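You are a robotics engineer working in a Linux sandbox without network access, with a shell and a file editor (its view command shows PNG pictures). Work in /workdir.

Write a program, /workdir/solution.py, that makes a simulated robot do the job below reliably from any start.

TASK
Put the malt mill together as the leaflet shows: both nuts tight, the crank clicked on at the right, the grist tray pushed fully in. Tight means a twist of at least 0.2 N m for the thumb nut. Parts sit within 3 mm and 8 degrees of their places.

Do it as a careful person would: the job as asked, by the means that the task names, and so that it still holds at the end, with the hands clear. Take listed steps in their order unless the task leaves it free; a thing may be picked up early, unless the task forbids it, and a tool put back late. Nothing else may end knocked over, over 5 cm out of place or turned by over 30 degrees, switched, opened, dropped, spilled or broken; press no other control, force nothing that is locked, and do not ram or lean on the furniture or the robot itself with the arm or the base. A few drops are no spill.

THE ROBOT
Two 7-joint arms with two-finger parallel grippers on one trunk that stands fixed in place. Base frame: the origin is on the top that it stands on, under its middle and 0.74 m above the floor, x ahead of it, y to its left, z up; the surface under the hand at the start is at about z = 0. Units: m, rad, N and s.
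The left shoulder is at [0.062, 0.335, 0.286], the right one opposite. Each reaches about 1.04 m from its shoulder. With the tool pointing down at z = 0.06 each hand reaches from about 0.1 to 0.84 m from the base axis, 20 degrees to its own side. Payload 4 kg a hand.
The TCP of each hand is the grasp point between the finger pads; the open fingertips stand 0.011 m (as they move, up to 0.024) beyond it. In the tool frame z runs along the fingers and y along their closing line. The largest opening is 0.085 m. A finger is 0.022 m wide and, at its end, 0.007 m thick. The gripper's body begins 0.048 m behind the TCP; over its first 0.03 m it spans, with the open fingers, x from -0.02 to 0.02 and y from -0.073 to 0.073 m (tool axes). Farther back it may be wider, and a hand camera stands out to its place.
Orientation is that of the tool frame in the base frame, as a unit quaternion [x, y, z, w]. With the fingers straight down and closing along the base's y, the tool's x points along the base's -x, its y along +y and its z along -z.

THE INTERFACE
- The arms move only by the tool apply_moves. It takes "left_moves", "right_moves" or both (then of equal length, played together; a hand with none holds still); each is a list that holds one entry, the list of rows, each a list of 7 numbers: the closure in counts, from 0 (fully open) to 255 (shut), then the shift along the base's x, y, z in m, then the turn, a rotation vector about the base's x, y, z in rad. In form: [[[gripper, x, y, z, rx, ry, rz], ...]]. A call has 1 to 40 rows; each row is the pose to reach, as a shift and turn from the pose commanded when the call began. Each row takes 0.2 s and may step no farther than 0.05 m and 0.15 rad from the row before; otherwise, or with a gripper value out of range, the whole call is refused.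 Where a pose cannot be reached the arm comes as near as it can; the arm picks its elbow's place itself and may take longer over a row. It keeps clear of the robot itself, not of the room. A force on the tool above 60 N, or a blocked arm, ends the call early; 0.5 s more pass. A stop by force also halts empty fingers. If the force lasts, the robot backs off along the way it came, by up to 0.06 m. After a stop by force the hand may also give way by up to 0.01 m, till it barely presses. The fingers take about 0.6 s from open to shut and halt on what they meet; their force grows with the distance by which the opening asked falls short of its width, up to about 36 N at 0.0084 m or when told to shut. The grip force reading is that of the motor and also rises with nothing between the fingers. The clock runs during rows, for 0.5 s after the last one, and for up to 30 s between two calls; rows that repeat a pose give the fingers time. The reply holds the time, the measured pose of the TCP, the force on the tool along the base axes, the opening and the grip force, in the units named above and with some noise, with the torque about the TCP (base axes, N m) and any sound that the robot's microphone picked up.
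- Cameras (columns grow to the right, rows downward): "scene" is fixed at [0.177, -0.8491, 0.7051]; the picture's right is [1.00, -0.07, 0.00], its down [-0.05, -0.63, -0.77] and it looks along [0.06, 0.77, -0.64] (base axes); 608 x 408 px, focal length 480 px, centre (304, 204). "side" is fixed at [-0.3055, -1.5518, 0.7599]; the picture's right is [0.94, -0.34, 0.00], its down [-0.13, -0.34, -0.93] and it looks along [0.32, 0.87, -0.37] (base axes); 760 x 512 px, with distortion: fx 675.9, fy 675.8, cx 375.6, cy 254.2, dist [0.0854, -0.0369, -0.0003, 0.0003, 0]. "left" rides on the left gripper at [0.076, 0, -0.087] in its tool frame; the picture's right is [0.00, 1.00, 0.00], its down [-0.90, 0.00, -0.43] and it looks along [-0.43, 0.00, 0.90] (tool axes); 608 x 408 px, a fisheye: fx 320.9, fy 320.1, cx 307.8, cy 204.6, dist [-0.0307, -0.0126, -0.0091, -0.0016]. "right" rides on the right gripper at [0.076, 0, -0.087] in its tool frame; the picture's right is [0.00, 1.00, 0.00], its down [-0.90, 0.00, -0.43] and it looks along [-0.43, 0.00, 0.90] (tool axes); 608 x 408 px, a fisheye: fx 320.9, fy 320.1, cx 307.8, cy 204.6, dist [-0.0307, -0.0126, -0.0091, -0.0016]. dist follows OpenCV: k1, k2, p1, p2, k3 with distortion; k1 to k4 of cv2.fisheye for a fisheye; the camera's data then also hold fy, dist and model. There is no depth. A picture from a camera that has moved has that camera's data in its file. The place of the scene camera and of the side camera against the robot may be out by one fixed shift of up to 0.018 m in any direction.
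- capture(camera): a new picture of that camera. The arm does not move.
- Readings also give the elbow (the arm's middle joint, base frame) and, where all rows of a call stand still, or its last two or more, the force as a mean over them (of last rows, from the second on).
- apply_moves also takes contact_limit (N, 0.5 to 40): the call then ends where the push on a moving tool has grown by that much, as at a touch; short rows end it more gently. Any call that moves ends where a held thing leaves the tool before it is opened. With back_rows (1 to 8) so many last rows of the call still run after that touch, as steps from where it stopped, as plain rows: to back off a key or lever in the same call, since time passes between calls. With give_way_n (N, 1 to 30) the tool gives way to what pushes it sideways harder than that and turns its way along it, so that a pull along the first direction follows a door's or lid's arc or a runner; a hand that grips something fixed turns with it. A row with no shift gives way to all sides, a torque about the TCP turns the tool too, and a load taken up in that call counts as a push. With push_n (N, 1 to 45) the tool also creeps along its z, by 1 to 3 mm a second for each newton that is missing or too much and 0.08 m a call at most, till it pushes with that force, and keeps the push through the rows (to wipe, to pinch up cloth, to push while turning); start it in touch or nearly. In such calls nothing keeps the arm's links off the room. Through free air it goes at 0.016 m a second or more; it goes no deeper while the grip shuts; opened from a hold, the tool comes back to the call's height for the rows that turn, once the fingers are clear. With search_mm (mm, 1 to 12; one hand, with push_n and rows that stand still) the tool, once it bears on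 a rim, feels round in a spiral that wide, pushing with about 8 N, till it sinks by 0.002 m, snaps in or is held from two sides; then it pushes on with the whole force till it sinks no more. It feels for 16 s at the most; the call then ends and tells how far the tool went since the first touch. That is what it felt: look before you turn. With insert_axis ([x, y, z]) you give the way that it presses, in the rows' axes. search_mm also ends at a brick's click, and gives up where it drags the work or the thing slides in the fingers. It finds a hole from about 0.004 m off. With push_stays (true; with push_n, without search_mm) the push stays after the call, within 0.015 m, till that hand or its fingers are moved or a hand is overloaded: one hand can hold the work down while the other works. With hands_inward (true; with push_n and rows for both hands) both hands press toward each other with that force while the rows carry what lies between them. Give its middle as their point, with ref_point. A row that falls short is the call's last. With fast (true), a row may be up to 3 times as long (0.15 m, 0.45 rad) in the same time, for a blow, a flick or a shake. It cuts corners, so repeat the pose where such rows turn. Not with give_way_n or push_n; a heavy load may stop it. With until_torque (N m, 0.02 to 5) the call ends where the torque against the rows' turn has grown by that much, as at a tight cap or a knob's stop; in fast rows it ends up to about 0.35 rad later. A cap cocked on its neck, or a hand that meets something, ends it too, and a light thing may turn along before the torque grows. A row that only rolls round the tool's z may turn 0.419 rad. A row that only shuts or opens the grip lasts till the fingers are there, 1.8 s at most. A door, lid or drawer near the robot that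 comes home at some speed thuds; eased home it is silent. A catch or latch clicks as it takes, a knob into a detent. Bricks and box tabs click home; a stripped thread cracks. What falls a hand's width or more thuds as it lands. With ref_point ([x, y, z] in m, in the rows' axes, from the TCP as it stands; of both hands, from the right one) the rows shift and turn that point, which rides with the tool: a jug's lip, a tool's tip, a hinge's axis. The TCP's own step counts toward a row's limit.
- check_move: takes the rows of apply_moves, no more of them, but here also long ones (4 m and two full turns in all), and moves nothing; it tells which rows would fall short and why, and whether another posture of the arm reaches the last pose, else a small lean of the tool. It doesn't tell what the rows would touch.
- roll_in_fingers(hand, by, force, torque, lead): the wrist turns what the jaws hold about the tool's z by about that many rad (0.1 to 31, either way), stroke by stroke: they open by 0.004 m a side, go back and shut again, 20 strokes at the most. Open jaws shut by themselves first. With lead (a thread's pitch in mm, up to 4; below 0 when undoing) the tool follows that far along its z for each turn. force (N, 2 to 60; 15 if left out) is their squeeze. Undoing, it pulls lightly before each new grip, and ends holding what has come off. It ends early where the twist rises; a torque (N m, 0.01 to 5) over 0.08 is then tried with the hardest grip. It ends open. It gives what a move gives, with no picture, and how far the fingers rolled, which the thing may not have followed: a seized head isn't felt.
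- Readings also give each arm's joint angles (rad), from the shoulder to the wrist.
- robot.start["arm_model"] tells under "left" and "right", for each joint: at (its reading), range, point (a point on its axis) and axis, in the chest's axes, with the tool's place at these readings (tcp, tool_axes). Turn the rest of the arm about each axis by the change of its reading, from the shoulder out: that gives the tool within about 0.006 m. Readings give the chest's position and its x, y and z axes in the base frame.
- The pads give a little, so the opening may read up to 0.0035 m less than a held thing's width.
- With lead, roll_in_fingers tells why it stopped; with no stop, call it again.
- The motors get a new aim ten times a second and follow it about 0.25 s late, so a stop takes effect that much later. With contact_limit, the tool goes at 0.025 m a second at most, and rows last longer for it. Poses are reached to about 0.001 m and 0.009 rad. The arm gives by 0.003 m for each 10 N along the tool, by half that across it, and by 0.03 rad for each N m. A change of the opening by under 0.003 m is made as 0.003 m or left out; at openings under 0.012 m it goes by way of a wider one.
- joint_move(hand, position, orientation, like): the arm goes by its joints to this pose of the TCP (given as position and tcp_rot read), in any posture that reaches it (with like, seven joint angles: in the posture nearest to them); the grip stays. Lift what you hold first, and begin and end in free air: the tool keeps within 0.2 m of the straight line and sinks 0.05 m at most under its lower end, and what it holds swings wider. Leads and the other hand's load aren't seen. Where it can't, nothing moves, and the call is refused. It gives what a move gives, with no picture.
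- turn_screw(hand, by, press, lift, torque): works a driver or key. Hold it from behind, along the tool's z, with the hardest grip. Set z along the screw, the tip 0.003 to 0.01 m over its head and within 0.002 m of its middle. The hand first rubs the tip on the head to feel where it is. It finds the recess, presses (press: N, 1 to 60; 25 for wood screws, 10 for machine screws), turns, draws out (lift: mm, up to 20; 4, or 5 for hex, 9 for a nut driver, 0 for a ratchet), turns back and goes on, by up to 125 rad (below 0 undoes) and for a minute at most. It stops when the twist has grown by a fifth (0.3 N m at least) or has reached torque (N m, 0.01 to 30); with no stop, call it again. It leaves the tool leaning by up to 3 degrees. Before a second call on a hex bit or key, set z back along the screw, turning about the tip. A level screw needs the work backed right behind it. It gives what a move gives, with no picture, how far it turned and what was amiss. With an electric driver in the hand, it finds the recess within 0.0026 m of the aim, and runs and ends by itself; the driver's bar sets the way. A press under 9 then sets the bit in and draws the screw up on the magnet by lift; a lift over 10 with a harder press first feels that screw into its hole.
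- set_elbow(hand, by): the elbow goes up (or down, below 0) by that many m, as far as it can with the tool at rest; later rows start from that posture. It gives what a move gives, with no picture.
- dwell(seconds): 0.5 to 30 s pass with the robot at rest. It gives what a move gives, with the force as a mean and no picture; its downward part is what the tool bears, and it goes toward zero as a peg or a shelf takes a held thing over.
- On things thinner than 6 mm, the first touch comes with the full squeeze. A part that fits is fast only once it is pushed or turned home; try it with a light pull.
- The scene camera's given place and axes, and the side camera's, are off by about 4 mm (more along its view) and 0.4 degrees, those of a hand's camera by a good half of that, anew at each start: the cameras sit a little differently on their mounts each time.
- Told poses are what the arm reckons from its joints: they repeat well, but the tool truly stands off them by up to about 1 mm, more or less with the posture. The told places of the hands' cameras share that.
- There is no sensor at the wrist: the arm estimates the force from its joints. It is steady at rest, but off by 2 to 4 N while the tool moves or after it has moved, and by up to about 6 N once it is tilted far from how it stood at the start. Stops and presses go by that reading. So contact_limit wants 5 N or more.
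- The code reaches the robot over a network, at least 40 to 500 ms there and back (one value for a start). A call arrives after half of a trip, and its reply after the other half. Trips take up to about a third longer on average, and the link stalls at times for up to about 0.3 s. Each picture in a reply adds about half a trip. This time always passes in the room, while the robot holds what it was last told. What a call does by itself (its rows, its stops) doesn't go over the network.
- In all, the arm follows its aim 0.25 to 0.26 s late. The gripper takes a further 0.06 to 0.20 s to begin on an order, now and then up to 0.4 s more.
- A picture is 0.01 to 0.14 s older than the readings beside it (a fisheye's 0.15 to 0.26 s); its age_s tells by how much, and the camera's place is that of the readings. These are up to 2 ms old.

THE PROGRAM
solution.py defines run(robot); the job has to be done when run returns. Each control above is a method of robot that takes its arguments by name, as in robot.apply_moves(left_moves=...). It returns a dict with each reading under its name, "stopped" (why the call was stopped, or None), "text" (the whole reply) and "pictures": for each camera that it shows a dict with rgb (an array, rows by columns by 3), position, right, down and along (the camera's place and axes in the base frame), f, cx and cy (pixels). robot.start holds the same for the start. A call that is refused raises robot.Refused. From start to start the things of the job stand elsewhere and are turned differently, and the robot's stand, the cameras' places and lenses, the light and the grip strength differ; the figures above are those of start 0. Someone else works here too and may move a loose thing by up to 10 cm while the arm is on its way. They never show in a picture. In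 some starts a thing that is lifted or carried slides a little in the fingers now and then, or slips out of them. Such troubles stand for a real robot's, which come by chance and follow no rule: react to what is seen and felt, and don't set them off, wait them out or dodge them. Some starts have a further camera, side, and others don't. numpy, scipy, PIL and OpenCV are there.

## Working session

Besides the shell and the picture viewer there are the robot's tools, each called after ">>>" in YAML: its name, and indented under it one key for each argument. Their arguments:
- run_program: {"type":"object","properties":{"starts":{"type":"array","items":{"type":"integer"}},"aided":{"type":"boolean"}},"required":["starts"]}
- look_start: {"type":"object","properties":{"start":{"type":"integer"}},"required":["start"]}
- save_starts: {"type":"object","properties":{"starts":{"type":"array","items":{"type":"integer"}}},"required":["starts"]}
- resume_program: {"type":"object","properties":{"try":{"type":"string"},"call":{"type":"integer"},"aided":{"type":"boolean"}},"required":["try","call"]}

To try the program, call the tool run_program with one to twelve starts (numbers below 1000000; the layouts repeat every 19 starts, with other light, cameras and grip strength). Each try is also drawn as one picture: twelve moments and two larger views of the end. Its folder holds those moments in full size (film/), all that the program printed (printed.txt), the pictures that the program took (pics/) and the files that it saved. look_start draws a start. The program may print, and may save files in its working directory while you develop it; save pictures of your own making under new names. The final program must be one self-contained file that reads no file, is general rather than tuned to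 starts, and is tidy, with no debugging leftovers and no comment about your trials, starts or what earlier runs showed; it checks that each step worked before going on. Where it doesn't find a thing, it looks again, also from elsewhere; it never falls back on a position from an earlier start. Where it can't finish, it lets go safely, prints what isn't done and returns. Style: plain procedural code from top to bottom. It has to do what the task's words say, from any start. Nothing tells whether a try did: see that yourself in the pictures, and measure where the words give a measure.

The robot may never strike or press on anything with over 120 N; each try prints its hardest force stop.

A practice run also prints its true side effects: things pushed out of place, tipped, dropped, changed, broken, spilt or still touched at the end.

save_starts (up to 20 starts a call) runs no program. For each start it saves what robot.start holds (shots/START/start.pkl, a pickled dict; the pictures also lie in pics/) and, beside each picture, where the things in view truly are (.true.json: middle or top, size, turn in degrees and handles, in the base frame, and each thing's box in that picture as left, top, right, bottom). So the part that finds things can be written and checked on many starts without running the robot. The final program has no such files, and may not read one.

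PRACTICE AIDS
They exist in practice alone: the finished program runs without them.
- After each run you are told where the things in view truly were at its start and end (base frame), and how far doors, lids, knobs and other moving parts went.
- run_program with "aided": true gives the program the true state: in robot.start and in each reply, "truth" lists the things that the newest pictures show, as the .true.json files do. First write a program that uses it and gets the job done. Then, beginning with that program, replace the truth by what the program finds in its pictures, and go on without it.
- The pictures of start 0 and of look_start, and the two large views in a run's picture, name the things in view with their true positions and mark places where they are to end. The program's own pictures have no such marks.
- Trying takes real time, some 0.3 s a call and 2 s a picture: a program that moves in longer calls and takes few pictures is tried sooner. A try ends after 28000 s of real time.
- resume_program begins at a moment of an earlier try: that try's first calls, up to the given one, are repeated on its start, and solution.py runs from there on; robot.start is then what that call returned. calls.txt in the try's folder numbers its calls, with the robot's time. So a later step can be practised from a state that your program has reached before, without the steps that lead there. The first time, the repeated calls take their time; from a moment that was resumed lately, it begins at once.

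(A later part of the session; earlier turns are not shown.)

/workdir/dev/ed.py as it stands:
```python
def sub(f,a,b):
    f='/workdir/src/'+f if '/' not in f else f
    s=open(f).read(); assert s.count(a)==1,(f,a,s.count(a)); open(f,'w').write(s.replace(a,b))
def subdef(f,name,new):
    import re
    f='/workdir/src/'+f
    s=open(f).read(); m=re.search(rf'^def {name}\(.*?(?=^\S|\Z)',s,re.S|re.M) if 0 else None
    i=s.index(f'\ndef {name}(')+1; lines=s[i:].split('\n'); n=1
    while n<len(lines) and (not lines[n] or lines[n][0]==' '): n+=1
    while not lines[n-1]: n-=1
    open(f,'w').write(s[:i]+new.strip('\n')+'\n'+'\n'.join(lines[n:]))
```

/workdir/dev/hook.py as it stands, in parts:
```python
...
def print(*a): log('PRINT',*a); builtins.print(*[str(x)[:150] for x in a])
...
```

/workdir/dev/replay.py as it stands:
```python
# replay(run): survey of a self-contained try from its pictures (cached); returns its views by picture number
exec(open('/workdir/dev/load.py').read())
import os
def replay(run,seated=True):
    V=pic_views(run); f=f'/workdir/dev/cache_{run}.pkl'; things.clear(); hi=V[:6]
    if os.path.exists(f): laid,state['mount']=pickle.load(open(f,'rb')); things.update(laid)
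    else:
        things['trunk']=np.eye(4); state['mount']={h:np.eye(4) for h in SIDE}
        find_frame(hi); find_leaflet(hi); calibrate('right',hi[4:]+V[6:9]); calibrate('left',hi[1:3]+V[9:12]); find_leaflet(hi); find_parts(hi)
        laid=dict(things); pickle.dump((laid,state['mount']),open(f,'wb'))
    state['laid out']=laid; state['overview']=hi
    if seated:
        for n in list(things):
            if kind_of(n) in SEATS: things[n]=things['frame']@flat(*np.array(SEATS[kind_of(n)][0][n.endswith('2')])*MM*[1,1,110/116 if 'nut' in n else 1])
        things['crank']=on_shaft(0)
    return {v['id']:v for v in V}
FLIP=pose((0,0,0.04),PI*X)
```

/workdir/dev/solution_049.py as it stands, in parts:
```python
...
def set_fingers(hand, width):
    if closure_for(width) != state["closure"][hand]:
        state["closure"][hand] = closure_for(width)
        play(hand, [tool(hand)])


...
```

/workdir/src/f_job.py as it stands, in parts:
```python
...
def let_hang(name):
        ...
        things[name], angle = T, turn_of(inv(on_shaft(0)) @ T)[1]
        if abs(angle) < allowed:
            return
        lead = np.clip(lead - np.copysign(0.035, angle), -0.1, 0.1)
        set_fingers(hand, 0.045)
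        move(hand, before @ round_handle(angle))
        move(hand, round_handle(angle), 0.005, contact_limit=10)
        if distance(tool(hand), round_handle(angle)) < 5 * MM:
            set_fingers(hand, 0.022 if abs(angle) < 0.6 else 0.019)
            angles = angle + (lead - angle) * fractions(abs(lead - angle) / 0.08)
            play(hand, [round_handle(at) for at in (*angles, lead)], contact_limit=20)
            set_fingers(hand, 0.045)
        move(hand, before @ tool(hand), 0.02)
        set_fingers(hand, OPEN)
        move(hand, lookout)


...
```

```bash
cd /workdir; cat src/*.py > solution.py; sed -n 1,264p src/f_job.py
```

```text
# ---------------------------------------------------------------- taking and putting

IN_HAND = [1.5 * MM, 0.8 * MM, 1.5 * MM, 0.015, 0.03, 0.015]
FLAT_IN_HAND = [1.5 * MM, 0.8 * MM, 1.5 * MM, 0.003, 0.03, 0.002]
SEATED = [2 * MM, 2 * MM, 1.5 * MM, 0.03, 0.03, 0.03]


def push(hand, end, way, beyond=0.012, limit=10):
    """Go slowly to a pose and beyond it along a direction, till the tool meets something; returns how far short."""
    move(hand, flat(*way * beyond) @ end, 0.005, contact_limit=limit)
    return (end - tool(hand))[:3, 3] @ way


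def frame_shift(view):
    """How this hand last saw the frame stand against its noted pose, which makes up for the arm's own small error."""
    T, backing = fit("frame", [view], things["frame"], [1.2 * MM, 1.2 * MM, 0.5 * MM, 0, 0, 0.004], 6)
    if backing > 0.3:
        state["shift"][view["hand"]] = T @ inv(things["frame"])
    return state["shift"][view["hand"]]


def pick(name, hand, way):
    """Look at a part from where the hand comes in, and lift it."""
    set_fingers(hand, OPEN)
    travel(hand, backed(things[name] @ way["tool"], 0.09))
    round_on_top = kind_of(name) == "nut" and abs(things[name][2, 2]) > 0.9
    view = look(hand)
    T, backing = fit(name, [view], things[name], LYING[:5] + [0 if round_on_top else 0.08], 12)
    if backing < 0.55 * min(0.42, SURE.get(kind_of(name), 0.55)) or turned_over(name, [view], T):
        raise Stuck("it is not where it was")
    things[name], grip = T, T @ way["tool"]
    set_fingers(hand, way["open"] * MM)
    move(hand, backed(grip, 0.04))
    if push(hand, grip, grip[:3, 2], 0) > 3 * MM:
        raise Stuck("the fingers met something on their way down")
    set_fingers(hand, 0)
    if not max(way["width"] / 2, way["width"] - 4 * MM) < reading(hand, "width") < way["width"] + 3 * MM:
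        raise Stuck("the fingers did not close on it as they should")
    missed = (inv(grip) @ tool(hand))[:3, 3] * [1, 0, 1]
    state["load"] = {**way, "name": name, "from": T, "tool": way["tool"] @ pose(missed)}
    move(hand, lifted(hand, tool(hand), state["load"]), 0.015)
    check_hold(hand)


def drag(name):
    """Press on a part with shut fingers, and draw it away from the things that hem it in."""
    def room_after(shift):
        return clearance(shape(kind_of(name)), flat(*shift) @ things[name], [name], 0.06)

    points = apply(things[name], shape(kind_of(name))["points"])
    top, least = points[points[:, 2] > points[:, 2].max() - 2 * MM].mean(0), min(0, room_after(0 * X)) - 2 * MM
    shifts = [apply(flat(0, 0, 0, yaw), 0.06 * X) for yaw in np.arange(16) * PI / 8]
    shifts = [shift for shift in shifts if all(room_after(shift * share) > least for share in np.linspace(0.1, 1, 7))]
    shifts.sort(key=lambda shift: np.linalg.norm(top + shift - 0.25 * X) - 3 * room_after(shift))
    for shift, pitch, yaw, hand in product(shifts[:4], (0, 0.3, -0.3, 0.6, -0.6, 0.85), np.arange(8) * PI / 4, SIDE):
        T = aim(top + 8 * MM * abs(np.sin(pitch)) * Z, yaw, pitch) @ flat(0, 0, -fingertip(0))
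        poses = [backed(raised(T, 0.012), 0.07), raised(T, 0.012), T, flat(*shift / 2) @ T, flat(*shift) @ T]
        if all(strain(hand, at) < 0.5 for at in poses) and hand_fits(poses + [backed(poses[1], 0.03)], 0, name):
            use(hand)
            set_fingers(hand, 0)
            way = clear_way(hand, poses[0])
            if way and feasible(hand, way + line(poses[0], T) + line(T, poses[-1])):
                travel(hand, poses[0])
                move(hand, poses[1])
                push(hand, T, -Z, 0.005)
                move(hand, raised(tool(hand), -1.2 * MM))
                move(hand, flat(*shift) @ tool(hand), 0.004, contact_limit=20)
                move(hand, backed(raised(tool(hand), 0.01), 0.06))
                return
    raise Stuck("no hand can take it")


def take(name, goals, off):
    """Pick a part up in a way that serves for one of the goals, after shifting or turning it over if need be.

    Returns the hand and the goal."""
    for count in range(7):
        plan = choose(name, goals, off)
        if plan:
            pick(name, *plan[:2])
            return plan[0], plan[2]
        spots, up = free_spots(name), 0.03 * Z
        straighter = [spot for spot in spots if spot[0][2, 2] > things[name][2, 2] + 0.3]
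        plan = (count % 2 == 0 and choose(name, spots, up, goals)
                or straighter and (choose(name, straighter, up) or choose(name, spots, up, straighter))
                or choose(name, spots, up))
        if plan:
            pick(name, *plan[:2])
            set_down(plan[0], plan[2])
        else:
            drag(name)
        if not plan or not any(np.allclose(plan[2][2], rest[2]) for rest in rests(name)):
            find_again(name)
    raise Stuck("no grasp serves for its seat")


def in_hand(name, view):
    """The merit and the pose of the load by this view; it may have slid down or swung between the pads."""
    found, pads = [], view["tool"] @ flat(0, 0, fingertip(view["width"] * MM) - 5 * MM)
    for down, swing in product((0, 3, 6, 9), (0, 0.1, -0.1, 0.2, -0.2)):
        T = raised(pads @ pose(turn=swing * Y) @ inv(pads) @ things[name], -down * MM)
        T = fit(name, [view], T, FLAT_IN_HAND if name == "tray" else IN_HAND, 10, pads)[0]
        moved = T @ inv(things[name]) @ pads
        slide = np.linalg.norm((moved - pads)[:3, 3] * [15, 15, 4])
        found.append((match(name, view, T) - 0.6 * abs(turn_of(inv(pads) @ moved)[1]) - slide, T))
    return best_first(found)[0]


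def bring(hand, goal, off):
    """Carry the load to this shift off its goal, and line it up by sight; returns the tool's pose at the goal."""
    load, name = state["load"], state["load"]["name"]
    travel(hand, flat(*off) @ goal @ load["tool"])
    for _ in range(3):
        view = look(hand)
        merit, T = in_hand(name, view)
        if merit > 0.25:
            things[name], load["tool"] = T, inv(T) @ view["tool"]
        end = frame_shift(view) @ goal @ load["tool"]
        near = distance(tool(hand), flat(*off) @ end) < 3 * MM
        settle(hand, flat(*off) @ end)
        check_hold(hand)
        if near:
            break
    return end


def insert(hand, goal, off, beyond=0.012, aside=0.0):
    """Lead the load to its goal from this shift off it.

    Where it catches, feel for the way in; then look again, and aim so much to the one side and to the other."""
    way = -off / np.linalg.norm(off)
    for side in (0, -1, 1):
        end = bring(hand, goal @ flat(0, side * aside), off)
        short = push(hand, end, way, beyond)
        check_hold(hand)
        if short > 2.5 * MM:
            play(hand, [tool(hand)] * 2, search_mm=3, push_n=10, insert_axis=way.tolist())
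            check_hold(hand)
        short = (end - tool(hand))[:3, 3] @ way
        if short < 2.5 * MM:
            return
        move(hand, flat(*off + way * short) @ tool(hand), 0.015)
    raise Stuck("it does not go in")


def release(hand, away=None):
    """Open the fingers as far as there is room, and draw them back by this shift or else along their own axis."""
    load, T = state["load"], tool(hand)
    things[load["name"]], state["load"] = T @ inv(load["tool"]), None
    poses, least = [backed(T, by) for by in (0, 0.02, 0.06)], round(load["width"] / MM) + 4
    fitting = (mm for mm in range(load["open"], least, -2) if hand_fits(poses, mm, load["name"]))
    set_fingers(hand, next(fitting, least) * MM)
    move(hand, backed(T, 0.07) if away is None else flat(*away) @ T, 0.02)


def set_down(hand, spot):
    name = state["load"]["name"]
    push(hand, bring(hand, spot, 0.03 * Z), -Z)
    release(hand)
    things[name] = spot


def sits(name, T, goal):
    return np.abs(bounds(name, T) - bounds(name, goal)).max() < 3 * MM


def seen_on(name, view, goal):
    """Whether the view shows a part on its seat."""
    T, backing = fit(name, [view], goal, SEATED, 8)
    seated = backing > 0.25 and sits(name, T, frame_shift(view) @ goal) and not turned_over(name, [view], T)
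    things[name] = goal if seated else T
    return seated


def check_seat(hand, name, goal):
    """Look at a part that was let go, and make sure that it sits on its seat."""
    set_fingers(hand, OPEN)
    if not seen_on(name, look(hand), goal):
        raise Stuck("it does not sit on its seat")


# ---------------------------------------------------------------- the steps of the leaflet

# kind -> (its seats in the frame in mm, its turns there, the height from which it is lowered)
SEATS = {"roller": ([(0, 0, 91.5)], [0], 0.04), "plate": ([(21, 0, 68)], [0, PI], 0.045),
         "cap": ([(0, 40, 98), (0, -40, 98)], [0, PI], 0.042),
         "nut": ([(-21, 40, 116), (-21, -40, 116)], np.arange(8) * PI / 4, 0.024),
         "hopper": ([(21, 0, 110)], [0, PI], 0.028), "guard": ([(21, 0, 174)], [0, PI], 0.034)}


def lower_in(name):
    """Lower a part onto a free seat of its kind."""
    places, yaws, height = SEATS[kind_of(name)]
    twins = [T for other, T in things.items() if other != name and kind_of(other) == kind_of(name)]
    goals = [things["frame"] @ flat(*np.array(at) * MM, yaw) for at, yaw in product(places, yaws)]
    goals = [T for T in goals if all(distance(T, twin) > 0.015 for twin in twins)]
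    if kind_of(name) == "cap":
        goals += [T @ pose((0, 0, 11.9 * MM), PI * X) for T in goals if abs(things[name][2, 2]) < 0.5]
    if not any(sits(name, things[name], goal) for goal in goals):
        hand, goal = take(name, [(T, 0) for T in goals], height * Z)
        insert(hand, goal, height * Z)
        release(hand)
        check_seat(hand, name, goal)


def spin(hand, angle, sink=0.0):
    """Let the tool sink a little along its axis, then roll it clockwise about that axis."""
    axis = tool(hand)[:3, 2]
    call("apply_moves", **{f"{hand}_moves": [[[state["closure"][hand], *(axis * sink).tolist(), *(axis * a).tolist()]
                                              for a in np.linspace(0, angle, int(abs(angle) / 0.38) + 2)]]})


def tighten(name):
    """Run a nut down its stud with a light grip, turn on till its twist is felt, and give it a firm last twist."""
    hand, (x, y, z) = state["busy"], things[name][:3, 3]
    T = from_polar(hand, *polar(hand, aim((x, y, z + 3 * MM + fingertip(0.025))))[:3], 0, 0, 0)
    set_fingers(hand, OPEN)
    travel(hand, raised(T, 0.06))
    T[:2, 3] = fit(name, [look(hand)], things[name], [1.5 * MM, 1.5 * MM, 0, 0, 0, 0], 8)[0][:2, 3]
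    set_fingers(hand, 0.035)
    if push(hand, T, -Z, 0) > 3 * MM:
        raise Stuck("the fingers met something on their way down")
    spin(hand, -2.2)
    for _ in range(8):
        set_fingers(hand, 0.021)
        spin(hand, 4.4)
        set_fingers(hand, 0.035)
        spin(hand, -4.4, 0.7 * MM)
    for _ in range(5):
        stopped = call("roll_in_fingers", hand=hand, by=4.0, force=60, torque=0.25, lead=1.0)["stopped"]
        state["closure"][hand] = closure_for(0.038)
        if "twist" in (stopped or ""):
            break
        spin(hand, -2.2 - SIDE[hand] * reading(hand, "joint angles")[6])
    else:
        raise Stuck("it does not come tight")
    call("roll_in_fingers", hand=hand, by=1.0, force=60, torque=0.42, lead=1.0)
    move(hand, raised(tool(hand), 0.07), 0.02)
    check_seat(hand, name, things["frame"] @ flat(*(inv(things["frame"]) @ things[name])[:2, 3], 0.11))


def on_shaft(angle):
    """The crank's pose on the shaft; at angle 0 it hangs straight down."""
    return things["frame"] @ pose((0, -0.055, 0.0915), (0, PI / 2 + angle, 0))


def click_on(name):
    """Push the crank onto the roller's shaft till it clicks."""
    way = things["frame"][:3, 1]
    hand, goal = take(name, [(on_shaft(level + angle), abs(angle) / 2)
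                             for level, angle in product((PI / 2, -PI / 2), (0, 0.2, -0.2))], -0.032 * way)
    state["readings"].pop("heard", None)
    insert(hand, goal, -0.032 * way)
    for limit in (20, 26, 32):
        if "snap" not in state["readings"].get("heard", ""):
            push(hand, tool(hand), way, 0.04, limit)
    if "snap" not in state["readings"].get("heard", ""):
        move(hand, flat(*-0.035 * way) @ tool(hand), 0.005, contact_limit=20)
        raise Stuck("it does not click")
    release(hand, (0, -0.05, 0.01))
```

```bash
cd /workdir; sed -n 322,440p src/f_job.py; cat /tmp/t43.py
```

```text
def look_over(name):
    """Look at the hopper, which only rests on its pins. If it has come off, it and the guard have to be put back."""
    poses = [things["frame"] @ aim((0.021, 0, 0.27), yaw) for yaw in (0, 0.8, -0.8, 1.6, -1.6)]
    views = look_from(state["busy"], [poses])
    if not views:
        raise Stuck("the hand cannot get over it")
    if not seen_on(name, views[0], things[name]):
        del things[name], things["guard"]


STEPS = [(lower_in, "roller"), (lower_in, "plate"), (lower_in, "cap 1"), (lower_in, "cap 2"),
         (lower_in, "nut 1"), (tighten, "nut 1"), (lower_in, "nut 2"), (tighten, "nut 2"),
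         (lower_in, "hopper"), (lower_in, "guard"), (click_on, "crank"), (let_hang, "crank"),
         (slide_in, "tray"), (push_home, "tray"), (look_over, "hopper"), (lower_in, "hopper"), (lower_in, "guard")]


def put_aside(hand):
    """Set the load down on a free spot or where it came from; if the hand can get to neither, right under it."""
    load, name = state["load"], state["load"]["name"]
    for spot, _ in sorted(free_spots(name) + [(load["from"], 1)], key=lambda spot: spot[1]):
        put = spot @ load["tool"]
        if (strain(hand, put) < 1 and hand_fits([put, backed(put, 0.06)], round(load["width"] / MM) + 4, name)
                and clear_way(hand, raised(put, 0.03))):
            return set_down(hand, spot)
    push(hand, tool(hand), -Z, bounds(name, things[name])[0, 2] + 0.01)
    release(hand)


def free_hand():
    """Put aside what the busy hand holds, or else open it and draw it back."""
    hand = state["busy"]
    if state["load"]:
        put_aside(hand)
    else:
        set_fingers(hand, min(OPEN, reading(hand, "width") + 0.01))
        if room(hand, tool(hand)) < 0.02:
            move(hand, backed(tool(hand), 0.05), 0.02)


def persist(step, name):
    """Do a step, and return whether it worked.

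    Where it goes wrong, free the hand, look for the part if it is still loose, and begin again."""
    for attempt in range(14):
        try:
            if attempt:
                free_hand()
            if attempt > 1 or abs(reading(state["busy"], "joint angles")[4]) > 1.8:
                park(state["busy"])
            if name not in things or (attempt and step in (lower_in, click_on, slide_in)):
                find_again(name)
            step(name)
            return True
        except (Stuck, state["robot"].Refused) as trouble:
            print(f"{name}: {trouble}")
    return False


def clear_hands():
    """Let go of everything, and take both hands out to the sides."""
    for action, *arguments in ((free_hand,), (park, "left"), (park, "right")):
        try:
            action(*arguments)
        except (Stuck, state["robot"].Refused) as trouble:
            print(trouble)


def run(robot):
    things.clear()
    things["trunk"] = np.eye(4)
    state.update(robot=robot, readings=dict(robot.start), busy="right", load=None,
                 mount={hand: np.eye(4) for hand in SIDE}, shift={hand: np.eye(4) for hand in SIDE},
                 closure={hand: closure_for(robot.start[f"{hand}_width"]) for hand in SIDE})
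    undone = list(STEPS)
    try:
        survey()
        for step, name in STEPS:
            if persist(step, name):
                undone.remove((step, name))
            elif step is not let_hang:
                break
    except (Stuck, robot.Refused) as trouble:
        print(trouble)
    clear_hands()
    missing = ", ".join(f"{name} ({step.__name__.replace('_', ' ')})" for step, name in dict.fromkeys(undone))
    print(f"Not done: {missing}" if undone else "The mill is put together.")
exec(open('/workdir/dev/replay.py').read())
import sys
for run in sys.argv[1:]:
    V=replay(run); F=things['frame']; out=[]
    for i,v in V.items():
        p=(inv(F)@v['tool'])[:3,3]
        hang=v['hand']=='right' and abs(p[0])<0.01 and abs(p[1]+0.16)<0.01 and abs(p[2]-0.168)<0.008
        seat=abs(p[0]+0.12)<0.012 and abs(p[1])<0.01 and 0.06<p[2]<0.09
        if hang or seat:
            T,b=max((fit('crank',[v],on_shaft(a),[MM,2*MM,MM,0,0.1,0],6,on_shaft(0)) for a in np.linspace(-0.3,0.3,13)),key=lambda f:f[1])
            out.append(('H' if hang else 'S')+f"{turn_of(inv(on_shaft(0))@T)[1]:+.3f}")
    print(run,*out,flush=True)
```

```bash
cd /workdir; python3 - <<'E'
exec(open('dev/ed.py').read())
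import inspect
p='src/f_job.py'; s=open(p).read()
a='set_fingers(hand, 0.022 if abs(angle) < 0.6 else 0.019)'
assert s.count(a)==1; s=s.replace(a,'set_fingers(hand, 0.019)')
a='''         (slide_in, "tray"), (push_home, "tray"), (look_over, "hopper"), (lower_in, "hopper"), (lower_in, "guard")]'''
b='''         (slide_in, "tray"), (push_home, "tray"),
         (let_hang, "crank"), (look_over, "hopper"), (lower_in, "hopper"), (lower_in, "guard")]'''
assert s.count(a)==1; s=s.replace(a,b)
open(p,'w').write(s)
E
cat src/*.py > solution.py; python3 -m py_compile solution.py && diff solution.py dev/solution_049.py; cp solution.py dev/solution_052.py; python3 -c "
print([(s,s%19) for s in [304,305,306,307,308,309,310,311,313,314,315,316,317,318,319,320,321,322,331,300,281,338,288,295]])"
```

```text
1500c1500
<             set_fingers(hand, 0.019)
---
>             set_fingers(hand, 0.022 if abs(angle) < 0.6 else 0.019)
1546,1547c1546
<          (slide_in, "tray"), (push_home, "tray"),
<          (let_hang, "crank"), (look_over, "hopper"), (lower_in, "hopper"), (lower_in, "guard")]
---
>          (slide_in, "tray"), (push_home, "tray"), (look_over, "hopper"), (lower_in, "hopper"), (lower_in, "guard")]
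[(304, 0), (305, 1), (306, 2), (307, 3), (308, 4), (309, 5), (310, 6), (311, 7), (313, 9), (314, 10), (315, 11), (316, 12), (317, 13), (318, 14), (319, 15), (320, 16), (321, 17), (322, 18), (331, 8), (300, 15), (281, 15), (338, 15), (288, 3), (295, 10)]
```

>>> run_program:
  starts: [304,305,306,307,308,309,310,311,331,313,314,319]

```text
start 304: the program ran to its end; ended at 933 s after 394 calls; force stops 0; side effects: none; picture: runs/052_start304/film.png
truly, at the start (base frame, m): fluted roller middle [0.446, -0.291, 0.023], turned 180.0 degrees; crush plate middle [0.265, -0.16, 0.032], turned -90.0 degrees; bearing cap middle [0.197, -0.031, 0.006], turned -168.0 degrees; bearing cap middle [0.251, 0.018, 0.006], turned 22.0 degrees; hopper middle [0.47, 0.31, 0.042], turned 47.0 degrees; finger guard middle [0.159, 0.21, 0.014], turned -167.0 degrees; grist tray middle [0.298, -0.414, 0.02], turned -94.0 degrees; thumb nut middle [0.271, 0.09, 0.007], turned 48.0 degrees; thumb nut middle [0.381, 0.106, 0.007], turned 142.0 degrees; crank middle [0.431, -0.155, 0.011], turned 18.0 degrees; leaflet middle [0.593, 0.008, 0.133], turned -89.0 degrees
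truly, at the end (base frame, m): fluted roller middle [0.397, -0.04, 0.092], turned -180.0 degrees; crush plate middle [0.418, -0.03, 0.096], turned -90.0 degrees; bearing cap middle [0.397, -0.07, 0.104], turned -90.0 degrees; bearing cap middle [0.397, 0.01, 0.104], turned 90.0 degrees; hopper middle [0.418, -0.03, 0.152], turned -90.0 degrees; finger guard middle [0.418, -0.03, 0.188], turned 90.0 degrees; grist tray middle [0.385, -0.03, 0.024], turned -90.0 degrees; thumb nut middle [0.376, -0.07, 0.117], turned 3.0 degrees; thumb nut middle [0.376, 0.01, 0.117], turned -127.0 degrees; crank middle [0.396, -0.117, 0.062], turned 180.0 degrees; stop end middle [0.27, -0.595, 0.019], turned -90.0 degrees; stop end middle [0.27, -0.545, 0.019], turned -90.0 degrees; stop end middle [0.27, -0.495, 0.019], turned -90.0 degrees; drilled pipe middle [0.392, -0.594, 0.017], turned -90.0 degrees; drilled pipe middle [0.392, -0.544, 0.017], turned -90.0 degrees; drilled pipe middle [0.392, -0.494, 0.017], turned -90.0 degrees
The mill is put together.

start 305: the program ran to its end; ended at 1048 s after 480 calls; force stops 0; side effects: none; picture: runs/052_start305/film.png
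truly, at the start (base frame, m): fluted roller middle [0.446, -0.191, 0.023], turned 180.0 degrees; crush plate middle [0.265, -0.06, 0.032], turned -90.0 degrees; bearing cap middle [0.196, -0.03, 0.006], turned 91.0 degrees; bearing cap middle [0.374, 0.226, 0.006], turned -82.0 degrees; hopper middle [0.357, 0.406, 0.042], turned -50.0 degrees; finger guard middle [0.083, 0.179, 0.014], turned 36.0 degrees; grist tray middle [0.375, -0.203, 0.02], turned 5.0 degrees; thumb nut middle [0.311, 0.236, 0.007], turned 88.0 degrees; thumb nut middle [0.266, 0.05, 0.007], turned 137.0 degrees; crank middle [0.243, -0.161, 0.011], turned 9.0 degrees; leaflet middle [0.602, 0.117, 0.133], turned -96.0 degrees
truly, at the end (base frame, m): fluted roller middle [0.397, 0.06, 0.092], turned -180.0 degrees; crush plate middle [0.418, 0.07, 0.096], turned 90.0 degrees; bearing cap middle [0.397, 0.029, 0.104], turned 90.0 degrees; bearing cap middle [0.397, 0.11, 0.104], turned 89.0 degrees; hopper middle [0.418, 0.07, 0.152], turned 90.0 degrees; finger guard middle [0.417, 0.07, 0.188], turned -90.0 degrees; grist tray middle [0.385, 0.071, 0.024], turned -90.0 degrees; thumb nut middle [0.376, 0.11, 0.117], turned 35.0 degrees; thumb nut middle [0.376, 0.03, 0.117], turned 93.0 degrees; crank middle [0.397, -0.017, 0.062], turned 1.0 degrees; stop end middle [0.27, -0.495, 0.019], turned -90.0 degrees; stop end middle [0.27, -0.445, 0.019], turned -90.0 degrees; drilled pipe middle [0.392, -0.494, 0.017], turned -90.0 degrees; four-way tee middle [0.431, -0.67, 0.022], turned -90.0 degrees; stop end middle [0.27, -0.395, 0.019], turned -90.0 degrees; drilled pipe middle [0.392, -0.444, 0.017], turned -90.0 degrees
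crank: it slipped out of the fingers
tray: it is not where it was
The mill is put together.

start 306: the program ran to its end; ended at 994 s after 412 calls; force stops 0; side effects: none; picture: runs/052_start306/film.png
truly, at the start (base frame, m): fluted roller middle [0.446, -0.241, 0.023], turned 180.0 degrees; crush plate middle [0.265, -0.11, 0.032], turned -90.0 degrees; bearing cap middle [0.201, 0.318, 0.006], turned -90.0 degrees; bearing cap middle [0.246, -0.013, 0.006], turned 35.0 degrees; hopper middle [0.558, 0.267, 0.042], turned -107.0 degrees; finger guard middle [0.401, 0.287, 0.014], turned -4.0 degrees; grist tray middle [0.275, -0.331, 0.02], turned -65.0 degrees; thumb nut middle [0.31, 0.153, 0.007], turned 130.0 degrees; thumb nut middle [0.455, 0.136, 0.007], turned -57.0 degrees; crank middle [0.36, -0.165, 0.011], turned -15.0 degrees; leaflet middle [0.626, -0.048, 0.133], turned -93.0 degrees
truly, at the end (base frame, m): fluted roller middle [0.397, 0.01, 0.092], turned 180.0 degrees; crush plate middle [0.418, 0.02, 0.096], turned -90.0 degrees; bearing cap middle [0.397, -0.02, 0.104], turned 90.0 degrees; bearing cap middle [0.397, 0.06, 0.104], turned -90.0 degrees; hopper middle [0.418, 0.02, 0.152], turned 90.0 degrees; finger guard middle [0.419, 0.019, 0.188], turned -90.0 degrees; grist tray middle [0.385, 0.02, 0.024], turned -90.0 degrees; thumb nut middle [0.376, 0.06, 0.117], turned 81.0 degrees; thumb nut middle [0.376, -0.02, 0.117], turned 110.0 degrees; crank middle [0.396, -0.067, 0.062], turned 178.0 degrees; stop end middle [0.27, -0.545, 0.019], turned -90.0 degrees; stop end middle [0.27, -0.495, 0.019], turned -90.0 degrees; drilled pipe middle [0.392, -0.544, 0.017], turned -90.0 degrees;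 stop end middle [0.27, -0.445, 0.019], turned -90.0 degrees; drilled pipe middle [0.392, -0.494, 0.017], turned -90.0 degrees; drilled pipe middle [0.392, -0.444, 0.017], turned -90.0 degrees
The mill is put together.

start 307: the program ran to its end; ended at 1040 s after 391 calls; force stops 0; side effects: none; picture: runs/052_start307/film.png
truly, at the start (base frame, m): fluted roller middle [0.446, -0.191, 0.023], turned 180.0 degrees; crush plate middle [0.265, -0.06, 0.032], turned -90.0 degrees; bearing cap middle [0.238, 0.262, 0.006], turned 134.0 degrees; bearing cap middle [0.369, 0.183, 0.006], turned -63.0 degrees; hopper middle [0.154, 0.154, 0.042], turned 96.0 degrees; finger guard middle [0.343, 0.421, 0.014], turned -50.0 degrees; grist tray middle [0.359, -0.277, 0.02], turned 9.0 degrees; thumb nut middle [0.454, 0.288, 0.007], turned 103.0 degrees; thumb nut middle [0.395, 0.26, 0.007], turned 33.0 degrees; crank middle [0.183, -0.058, 0.011], turned -33.0 degrees; leaflet middle [0.601, 0.016, 0.133], turned -91.0 degrees
truly, at the end (base frame, m): fluted roller middle [0.397, 0.059, 0.092], turned -180.0 degrees; bearing cap middle [0.397, 0.03, 0.104], turned 90.0 degrees; bearing cap middle [0.397, 0.11, 0.104], turned 90.0 degrees; hopper middle [0.418, 0.07, 0.152], turned 90.0 degrees; finger guard middle [0.418, 0.069, 0.188], turned -90.0 degrees; grist tray middle [0.385, 0.071, 0.024], turned -90.0 degrees; thumb nut middle [0.376, 0.03, 0.117], turned -84.0 degrees; thumb nut middle [0.376, 0.11, 0.117], turned -10.0 degrees; crank middle [0.398, -0.017, 0.062], turned 1.0 degrees; stop end middle [0.27, -0.495, 0.019], turned -90.0 degrees; stop end middle [0.27, -0.445, 0.019], turned -90.0 degrees; drilled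 pipe middle [0.392, -0.494, 0.017], turned -90.0 degrees; four-way tee middle [0.432, -0.67, 0.022], turned -90.0 degrees; stop end middle [0.27, -0.395, 0.019], turned -90.0 degrees; drilled pipe middle [0.392, -0.444, 0.017], turned -90.0 degrees; elbow middle [0.302, -0.838, 0.013], turned -90.0 degrees
The mill is put together.

start 308: the program ran to its end; ended at 943 s after 372 calls; force stops 0; side effects: none; picture: runs/052_start308/film.png
truly, at the start (base frame, m): fluted roller middle [0.446, -0.191, 0.023], turned 180.0 degrees; crush plate middle [0.265, -0.06, 0.032], turned -90.0 degrees; bearing cap middle [0.558, 0.366, 0.006], turned -8.0 degrees; bearing cap middle [0.36, -0.038, 0.006], turned 75.0 degrees; hopper middle [0.309, 0.163, 0.042], turned -170.0 degrees; finger guard middle [0.186, 0.432, 0.014], turned -76.0 degrees; grist tray middle [0.119, -0.121, 0.02], turned -175.0 degrees; thumb nut middle [0.215, 0.259, 0.007], turned -90.0 degrees; thumb nut middle [0.157, 0.159, 0.007], turned -87.0 degrees; crank middle [0.34, -0.164, 0.011], turned -22.0 degrees; leaflet middle [0.628, -0.009, 0.133], turned -88.0 degrees
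truly, at the end (base frame, m): fluted roller middle [0.397, 0.06, 0.092], turned -180.0 degrees; crush plate middle [0.418, 0.07, 0.096], turned 90.0 degrees; bearing cap middle [0.397, 0.03, 0.104], turned -90.0 degrees; bearing cap middle [0.398, 0.11, 0.104], turned 90.0 degrees; hopper middle [0.418, 0.07, 0.152], turned -90.0 degrees; finger guard middle [0.418, 0.071, 0.188], turned -90.0 degrees; grist tray middle [0.385, 0.07, 0.024], turned -90.0 degrees; thumb nut middle [0.376, 0.11, 0.117], turned -144.0 degrees; thumb nut middle [0.376, 0.03, 0.117], turned 84.0 degrees; crank middle [0.398, -0.017, 0.062], turned 1.0 degrees; stop end middle [0.27, -0.495, 0.019], turned -90.0 degrees; stop end middle [0.27, -0.445, 0.019], turned -90.0 degrees; drilled pipe middle [0.392, -0.494, 0.017], turned -90.0 degrees; four-way tee middle [0.431, -0.67, 0.022], turned -90.0 degrees; stop end middle [0.27, -0.395, 0.019], turned -90.0 degrees; drilled pipe middle [0.392, -0.444, 0.017], turned -90.0 degrees
The mill is put together.

start 309: the program ran to its end; ended at 1148 s after 536 calls; force stops 0; side effects: none; picture: runs/052_start309/film.png
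truly, at the start (base frame, m): fluted roller middle [0.446, -0.191, 0.023], turned 180.0 degrees; crush plate middle [0.265, -0.06, 0.032], turned -90.0 degrees; bearing cap middle [0.252, 0.063, 0.006], turned -64.0 degrees; bearing cap middle [0.309, 0.143, 0.006], turned 145.0 degrees; hopper middle [0.424, 0.394, 0.042], turned 118.0 degrees; finger guard middle [0.189, 0.316, 0.014], turned -46.0 degrees; grist tray middle [0.251, -0.206, 0.02], turned 106.0 degrees; thumb nut middle [0.303, 0.245, 0.007], turned 168.0 degrees; thumb nut middle [0.454, 0.174, 0.007], turned 70.0 degrees; crank middle [0.396, -0.046, 0.011], turned 8.0 degrees; leaflet middle [0.614, 0.127, 0.133], turned -90.0 degrees; drilled pipe middle [0.392, -0.394, 0.017], turned -90.0 degrees; stop end middle [0.27, -0.395, 0.019], turned -90.0 degrees; drilled pipe middle [0.392, -0.444, 0.017], turned -90.0 degrees; stop end middle [0.27, -0.445, 0.019], turned -90.0 degrees
truly, at the end (base frame, m): fluted roller middle [0.397, 0.06, 0.092], turned -180.0 degrees; crush plate middle [0.418, 0.069, 0.096], turned 90.0 degrees; bearing cap middle [0.397, 0.03, 0.104], turned 90.0 degrees; bearing cap middle [0.398, 0.11, 0.104], turned 90.0 degrees; hopper middle [0.418, 0.07, 0.152], turned -90.0 degrees; finger guard middle [0.419, 0.071, 0.188], turned -90.0 degrees; grist tray middle [0.385, 0.071, 0.024], turned -90.0 degrees; thumb nut middle [0.376, 0.11, 0.117], turned 18.0 degrees; thumb nut middle [0.376, 0.03, 0.117], turned 27.0 degrees; crank middle [0.398, -0.017, 0.062], turned 1.0 degrees; stop end middle [0.27, -0.495, 0.019], turned -90.0 degrees; stop end middle [0.27, -0.445, 0.019], turned -90.0 degrees; drilled pipe middle [0.392, -0.494, 0.017], turned -90.0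 degrees; four-way tee middle [0.431, -0.67, 0.022], turned -90.0 degrees; stop end middle [0.27, -0.395, 0.019], turned -90.0 degrees; drilled pipe middle [0.392, -0.444, 0.017], turned -90.0 degrees
cap 2: it slipped out of the fingers
cap 2: it slipped out of the fingers
cap 2: the fingers did not close on it as they should
The mill is put together.

start 310: the program ran to its end; ended at 955 s after 392 calls; force stops 0; side effects: none; picture: runs/052_start310/film.png
truly, at the start (base frame, m): fluted roller middle [0.446, -0.241, 0.023], turned 180.0 degrees; crush plate middle [0.265, -0.11, 0.032], turned -90.0 degrees; bearing cap middle [0.391, -0.129, 0.006], turned -102.0 degrees; bearing cap middle [0.147, 0.088, 0.006], turned 159.0 degrees; hopper middle [0.41, 0.218, 0.042], turned -73.0 degrees; finger guard middle [0.408, 0.375, 0.014], turned -80.0 degrees; grist tray middle [0.359, -0.335, 0.02], turned -15.0 degrees; thumb nut middle [0.311, 0.152, 0.007], turned -134.0 degrees; thumb nut middle [0.302, 0.07, 0.007], turned 68.0 degrees; crank middle [0.241, -0.231, 0.011], turned 1.0 degrees; drilled pipe middle [0.392, -0.444, 0.017], turned -90.0 degrees; stop end middle [0.27, -0.445, 0.019], turned -90.0 degrees; leaflet middle [0.626, -0.03, 0.133], turned -93.0 degrees; drilled pipe middle [0.392, -0.494, 0.017], turned -90.0 degrees; stop end middle [0.27, -0.495, 0.019], turned -90.0 degrees
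truly, at the end (base frame, m): fluted roller middle [0.397, 0.01, 0.092], turned 180.0 degrees; crush plate middle [0.418, 0.019, 0.096], turned -90.0 degrees; bearing cap middle [0.398, 0.06, 0.104], turned -89.0 degrees; bearing cap middle [0.397, -0.02, 0.104], turned -90.0 degrees; hopper middle [0.418, 0.02, 0.152], turned 90.0 degrees; finger guard middle [0.418, 0.02, 0.188], turned -90.0 degrees; grist tray middle [0.385, 0.019, 0.024], turned -90.0 degrees; thumb nut middle [0.376, -0.02, 0.117], turned -177.0 degrees; thumb nut middle [0.376, 0.06, 0.117], turned 25.0 degrees; crank middle [0.396, -0.067, 0.062], turned 180.0 degrees; stop end middle [0.27, -0.545, 0.019], turned -90.0 degrees; stop end middle [0.27, -0.495, 0.019], turned -90.0 degrees; drilled pipe middle [0.392, -0.544, 0.017], turned -90.0 degrees; stop end middle [0.27, -0.445, 0.019], turned -90.0 degrees; drilled pipe middle [0.392, -0.494, 0.017], turned -90.0 degrees; drilled pipe middle [0.392, -0.444, 0.017], turned -90.0 degrees
The mill is put together.

start 311: the program ran to its end; ended at 1247 s after 524 calls; force stops 0; side effects: none; picture: runs/052_start311/film.png
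truly, at the start (base frame, m): fluted roller middle [0.396, -0.241, 0.023], turned 180.0 degrees; crush plate middle [0.215, -0.11, 0.032], turned -90.0 degrees; bearing cap middle [0.161, 0.303, 0.006], turned -96.0 degrees; bearing cap middle [0.271, 0.142, 0.006], turned -167.0 degrees; hopper middle [0.491, 0.362, 0.042], turned -39.0 degrees; finger guard middle [0.159, 0.027, 0.014], turned -111.0 degrees; grist tray middle [0.174, -0.34, 0.02], turned -175.0 degrees; thumb nut middle [0.415, 0.131, 0.007], turned 142.0 degrees; thumb nut middle [0.339, 0.145, 0.007], turned -142.0 degrees; crank middle [0.313, -0.105, 0.011], turned 36.0 degrees; leaflet middle [0.578, 0.016, 0.133], turned -89.0 degrees
truly, at the end (base frame, m): fluted roller middle [0.347, 0.01, 0.092], turned -180.0 degrees; crush plate middle [0.368, 0.019, 0.096], turned -90.0 degrees; bearing cap middle [0.347, 0.06, 0.104], turned 90.0 degrees; bearing cap middle [0.347, -0.02, 0.104], turned 90.0 degrees; hopper middle [0.369, 0.02, 0.152], turned 90.0 degrees; finger guard middle [0.369, 0.019, 0.188], turned -90.0 degrees; grist tray middle [0.335, 0.021, 0.024], turned -91.0 degrees; thumb nut middle [0.326, -0.02, 0.117], turned 95.0 degrees; thumb nut middle [0.326, 0.06, 0.117], turned 174.0 degrees; crank middle [0.349, -0.067, 0.062], turned 1.0 degrees; stop end middle [0.22, -0.545, 0.019], turned -90.0 degrees; drilled pipe middle [0.342, -0.544, 0.017], turned -90.0 degrees; stop end middle [0.22, -0.495, 0.019], turned -90.0 degrees; drilled pipe middle [0.342, -0.494, 0.017], turned -90.0 degrees; stop end middle [0.22, -0.445, 0.019], turned -90.0 degrees; drilled pipe middle [0.342, -0.444, 0.017], turned -90.0 degrees
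plate: the fingers met something on their way down
cap 1: it slipped out of the fingers
The mill is put together.

start 331: the program ran to its end; ended at 882 s after 404 calls; force stops 0; side effects: none; picture: runs/052_start331/film.png
truly, at the start (base frame, m): fluted roller middle [0.346, -0.241, 0.023], turned 180.0 degrees; crush plate middle [0.165, -0.11, 0.032], turned -90.0 degrees; bearing cap middle [0.131, 0.016, 0.006], turned 71.0 degrees; bearing cap middle [0.263, -0.11, 0.006], turned 95.0 degrees; hopper middle [0.285, 0.32, 0.042], turned -179.0 degrees; finger guard middle [0.315, 0.213, 0.014], turned 175.0 degrees; grist tray middle [0.281, -0.366, 0.02], turned -92.0 degrees; thumb nut middle [0.191, 0.164, 0.007], turned 42.0 degrees; thumb nut middle [0.16, 0.078, 0.007], turned -142.0 degrees; crank middle [0.245, -0.218, 0.011], turned -21.0 degrees; leaflet middle [0.514, 0.001, 0.133], turned -91.0 degrees; drilled pipe middle [0.292, -0.444, 0.017], turned -90.0 degrees; drilled pipe middle [0.292, -0.494, 0.017], turned -90.0 degrees
truly, at the end (base frame, m): fluted roller middle [0.297, 0.01, 0.092], turned -180.0 degrees; crush plate middle [0.318, 0.02, 0.096], turned -90.0 degrees; bearing cap middle [0.297, 0.06, 0.104], turned 90.0 degrees; bearing cap middle [0.297, -0.02, 0.104], turned -90.0 degrees; hopper middle [0.318, 0.02, 0.152], turned -90.0 degrees; finger guard middle [0.317, 0.021, 0.188], turned -90.0 degrees; grist tray middle [0.285, 0.019, 0.024], turned -90.0 degrees; thumb nut middle [0.276, 0.06, 0.117], turned -3.0 degrees; thumb nut middle [0.276, -0.02, 0.117], turned 172.0 degrees; crank middle [0.298, -0.067, 0.062], turned 1.0 degrees; drilled pipe middle [0.292, -0.544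, 0.017], turned -90.0 degrees; stop end middle [0.17, -0.545, 0.019], turned -90.0 degrees; drilled pipe middle [0.292, -0.494, 0.017], turned -90.0 degrees; stop end middle [0.17, -0.495, 0.019], turned -90.0 degrees; four-way tee middle [0.331, -0.72, 0.022], turned -90.0 degrees; drilled pipe middle [0.292, -0.444, 0.017], turned -90.0 degrees
The mill is put together.

start 313: the program ran to its end; ended at 994 s after 453 calls; force stops 0; side effects: none; picture: runs/052_start313/film.png
truly, at the start (base frame, m): fluted roller middle [0.446, -0.291, 0.023], turned 180.0 degrees; crush plate middle [0.265, -0.16, 0.032], turned -90.0 degrees; bearing cap middle [0.235, -0.083, 0.006], turned 97.0 degrees; bearing cap middle [0.27, 0.027, 0.006], turned 140.0 degrees; hopper middle [0.535, 0.266, 0.042], turned 122.0 degrees; finger guard middle [0.302, 0.311, 0.014], turned -65.0 degrees; grist tray middle [0.179, -0.356, 0.02], turned 148.0 degrees; thumb nut middle [0.271, 0.14, 0.007], turned 53.0 degrees; thumb nut middle [0.364, 0.093, 0.007], turned 84.0 degrees; crank middle [0.339, -0.22, 0.011], turned -12.0 degrees; leaflet middle [0.608, -0.089, 0.133], turned -86.0 degrees; drilled pipe middle [0.392, -0.494, 0.017], turned -90.0 degrees; stop end middle [0.27, -0.495, 0.019], turned -90.0 degrees
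truly, at the end (base frame, m): fluted roller middle [0.397, -0.04, 0.092], turned 180.0 degrees; crush plate middle [0.418, -0.03, 0.096], turned -90.0 degrees; bearing cap middle [0.397, 0.01, 0.104], turned 90.0 degrees; bearing cap middle [0.397, -0.07, 0.104], turned -90.0 degrees; hopper middle [0.419, -0.03, 0.152], turned -90.0 degrees; finger guard middle [0.419, -0.031, 0.188], turned -90.0 degrees; grist tray middle [0.385, -0.031, 0.024], turned -90.0 degrees; thumb nut middle [0.376, -0.07, 0.117], turned -90.0 degrees; thumb nut middle [0.376, 0.01, 0.117], turned 40.0 degrees; crank middle [0.397, -0.117, 0.062], turned 0.0 degrees; stop end middle [0.27, -0.595, 0.019], turned -90.0 degrees; stop end middle [0.27, -0.545, 0.019], turned -90.0 degrees; stop end middle [0.27, -0.495, 0.019], turned -90.0 degrees; drilled pipe middle [0.392, -0.594, 0.017], turned -90.0 degrees; drilled pipe middle [0.392, -0.544, 0.017], turned -90.0 degrees; drilled pipe middle [0.392, -0.494, 0.017], turned -90.0 degrees
nut 2: it slipped out of the fingers
The mill is put together.

start 314: the program ran to its end; ended at 1147 s after 526 calls; force stops 0; side effects: none; picture: runs/052_start314/film.png
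truly, at the start (base frame, m): fluted roller middle [0.396, -0.341, 0.023], turned 180.0 degrees; crush plate middle [0.215, -0.21, 0.032], turned -90.0 degrees; bearing cap middle [0.234, 0.322, 0.006], turned -8.0 degrees; bearing cap middle [0.284, -0.031, 0.006], turned 163.0 degrees; hopper middle [0.362, 0.167, 0.042], turned -106.0 degrees; finger guard middle [0.187, 0.09, 0.014], turned -93.0 degrees; grist tray middle [0.525, -0.379, 0.02], turned 172.0 degrees; thumb nut middle [0.403, 0.023, 0.007], turned 149.0 degrees; thumb nut middle [0.207, -0.079, 0.007], turned -155.0 degrees; crank middle [0.286, -0.314, 0.011], turned -39.0 degrees; leaflet middle [0.563, -0.045, 0.133], turned -95.0 degrees
truly, at the end (base frame, m): fluted roller middle [0.347, -0.09, 0.092], turned -180.0 degrees; crush plate middle [0.368, -0.081, 0.096], turned -90.0 degrees; bearing cap middle [0.347, -0.04, 0.104], turned 90.0 degrees; bearing cap middle [0.347, -0.12, 0.104], turned 90.0 degrees; hopper middle [0.368, -0.08, 0.152], turned 90.0 degrees; finger guard middle [0.369, -0.081, 0.188], turned 90.0 degrees; grist tray middle [0.335, -0.081, 0.024], turned -90.0 degrees; thumb nut middle [0.326, -0.12, 0.117], turned 106.0 degrees; thumb nut middle [0.326, -0.04, 0.117], turned 161.0 degrees; crank middle [0.348, -0.167, 0.062], turned 1.0 degrees; stop end middle [0.22, -0.595, 0.019], turned -90.0 degrees; stop end middle [0.22, -0.645, 0.019], turned -90.0 degrees; stop end middle [0.22, -0.545, 0.019], turned -90.0 degrees; drilled pipe middle [0.342, -0.594, 0.017], turned -90.0 degrees; drilled pipe middle [0.342, -0.644, 0.017], turned -90.0 degrees; drilled pipe middle [0.342, -0.544, 0.017], turned -90.0 degrees
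crank: it does not go in
tray: it slipped out of the fingers
The mill is put together.

start 319: the program ran to its end; ended at 924 s after 383 calls; force stops 0; side effects: none; picture: runs/052_start319/film.png
truly, at the start (base frame, m): fluted roller middle [0.446, -0.191, 0.023], turned 180.0 degrees; crush plate middle [0.265, -0.06, 0.032], turned -90.0 degrees; bearing cap middle [0.288, 0.092, 0.006], turned 1.0 degrees; bearing cap middle [0.346, 0.184, 0.006], turned 110.0 degrees; hopper middle [0.488, 0.426, 0.042], turned 31.0 degrees; finger guard middle [0.313, 0.342, 0.014], turned 20.0 degrees; grist tray middle [0.267, -0.223, 0.02], turned -131.0 degrees; thumb nut middle [0.173, 0.253, 0.007], turned 86.0 degrees; thumb nut middle [0.123, 0.141, 0.007], turned 27.0 degrees; crank middle [0.36, -0.11, 0.011], turned 4.0 degrees; leaflet middle [0.587, 0.105, 0.133], turned -94.0 degrees; drilled pipe middle [0.392, -0.394, 0.017], turned -90.0 degrees
truly, at the end (base frame, m): fluted roller middle [0.397, 0.06, 0.092], turned -180.0 degrees; crush plate middle [0.418, 0.07, 0.096], turned 90.0 degrees; bearing cap middle [0.397, 0.03, 0.104], turned -90.0 degrees; bearing cap middle [0.397, 0.11, 0.104], turned -90.0 degrees; hopper middle [0.418, 0.07, 0.152], turned -90.0 degrees; finger guard middle [0.418, 0.07, 0.188], turned -90.0 degrees; grist tray middle [0.385, 0.071, 0.024], turned -90.0 degrees; thumb nut middle [0.376, 0.11, 0.117], turned 39.0 degrees; thumb nut middle [0.376, 0.03, 0.117], turned 129.0 degrees; crank middle [0.398, -0.017, 0.062], turned 1.0 degrees; stop end middle [0.27, -0.495, 0.019], turned -90.0 degrees; stop end middle [0.27, -0.445, 0.019], turned -90.0 degrees; drilled pipe middle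 [0.392, -0.494, 0.017], turned -90.0 degrees; four-way tee middle [0.432, -0.67, 0.022], turned -90.0 degrees; stop end middle [0.27, -0.395, 0.019], turned -90.0 degrees; drilled pipe middle [0.392, -0.444, 0.017], turned -90.0 degrees
The mill is put together.
```

View /workdir/runs/052_start307/film.png

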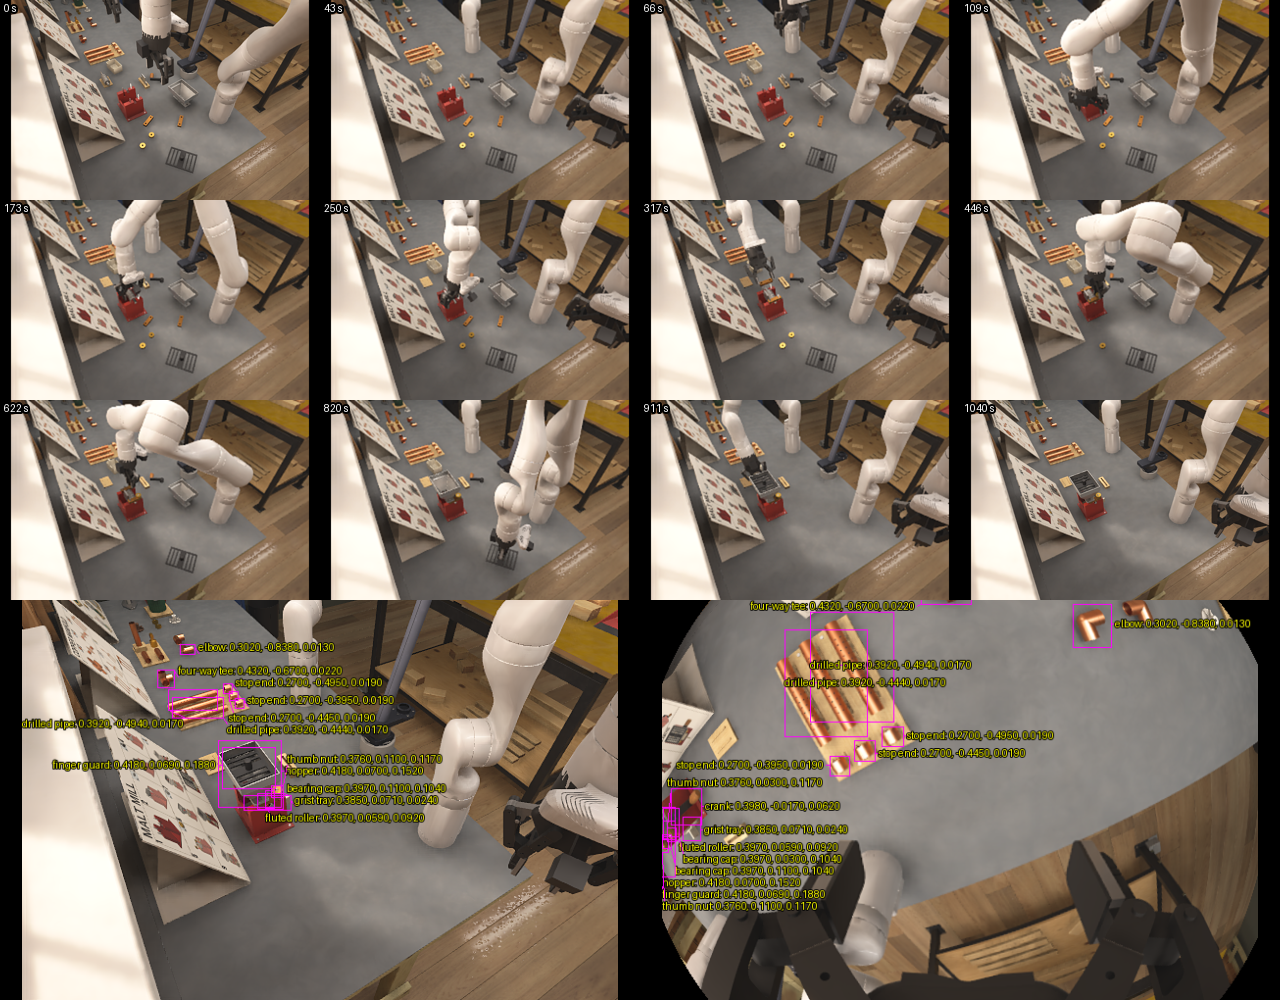

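```bash
cd /workdir; ls runs/052_start307 runs/052_start307/film; ls runs/052_start307/pics | tail -12; timeout 550 python3 /tmp/t43.py 052_start304 052_start305 052_start306 052_start307 052_start308 052_start309 052_start310 052_start311 052_start331 052_start313 052_start314 052_start319
```

```text
runs/052_start307:
calls.txt
film
film.png
pics
printed.txt
solution.py

runs/052_start307/film:
00_0s.png
01_43s.png
02_66s.png
03_109s.png
04_173s.png
05_250s.png
06_317s.png
07_446s.png
08_622s.png
09_820s.png
10_911s.png
11_1040s.png
404_right.json
404_right.png
408_right.json
408_right.png
416_right.json
416_right.png
431_right.json
431_right.png
435_right.json
435_right.png
439_right.json
439_right.png
052_start304 H+0.186 H+0.024 S+0.026 H+0.023
052_start305 H+0.187 H-0.013 S-0.033 H-0.019
052_start306 H+0.216 H-0.044 S-0.065 H-0.046 H+0.012
052_start307 H+0.090 H-0.037 S-0.063 H-0.039
052_start308 H+0.177 H-0.023 S-0.012 H-0.022
052_start309 H+0.195 H-0.026 S-0.021 H-0.026
052_start310 H+0.196 H-0.053 H-0.051 S-0.042 H-0.045 H+0.028
052_start311 H+0.182 H-0.039 S-0.036 H-0.044
052_start331 H+0.138 H-0.024 S-0.002 H-0.020
052_start313 H+0.212 H-0.126 H-0.026 S-0.040 H-0.026
052_start314 H+0.199 H-0.031 S-0.034 H-0.032
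052_start319 H+0.166 H-0.028 S-0.016 H-0.030
```

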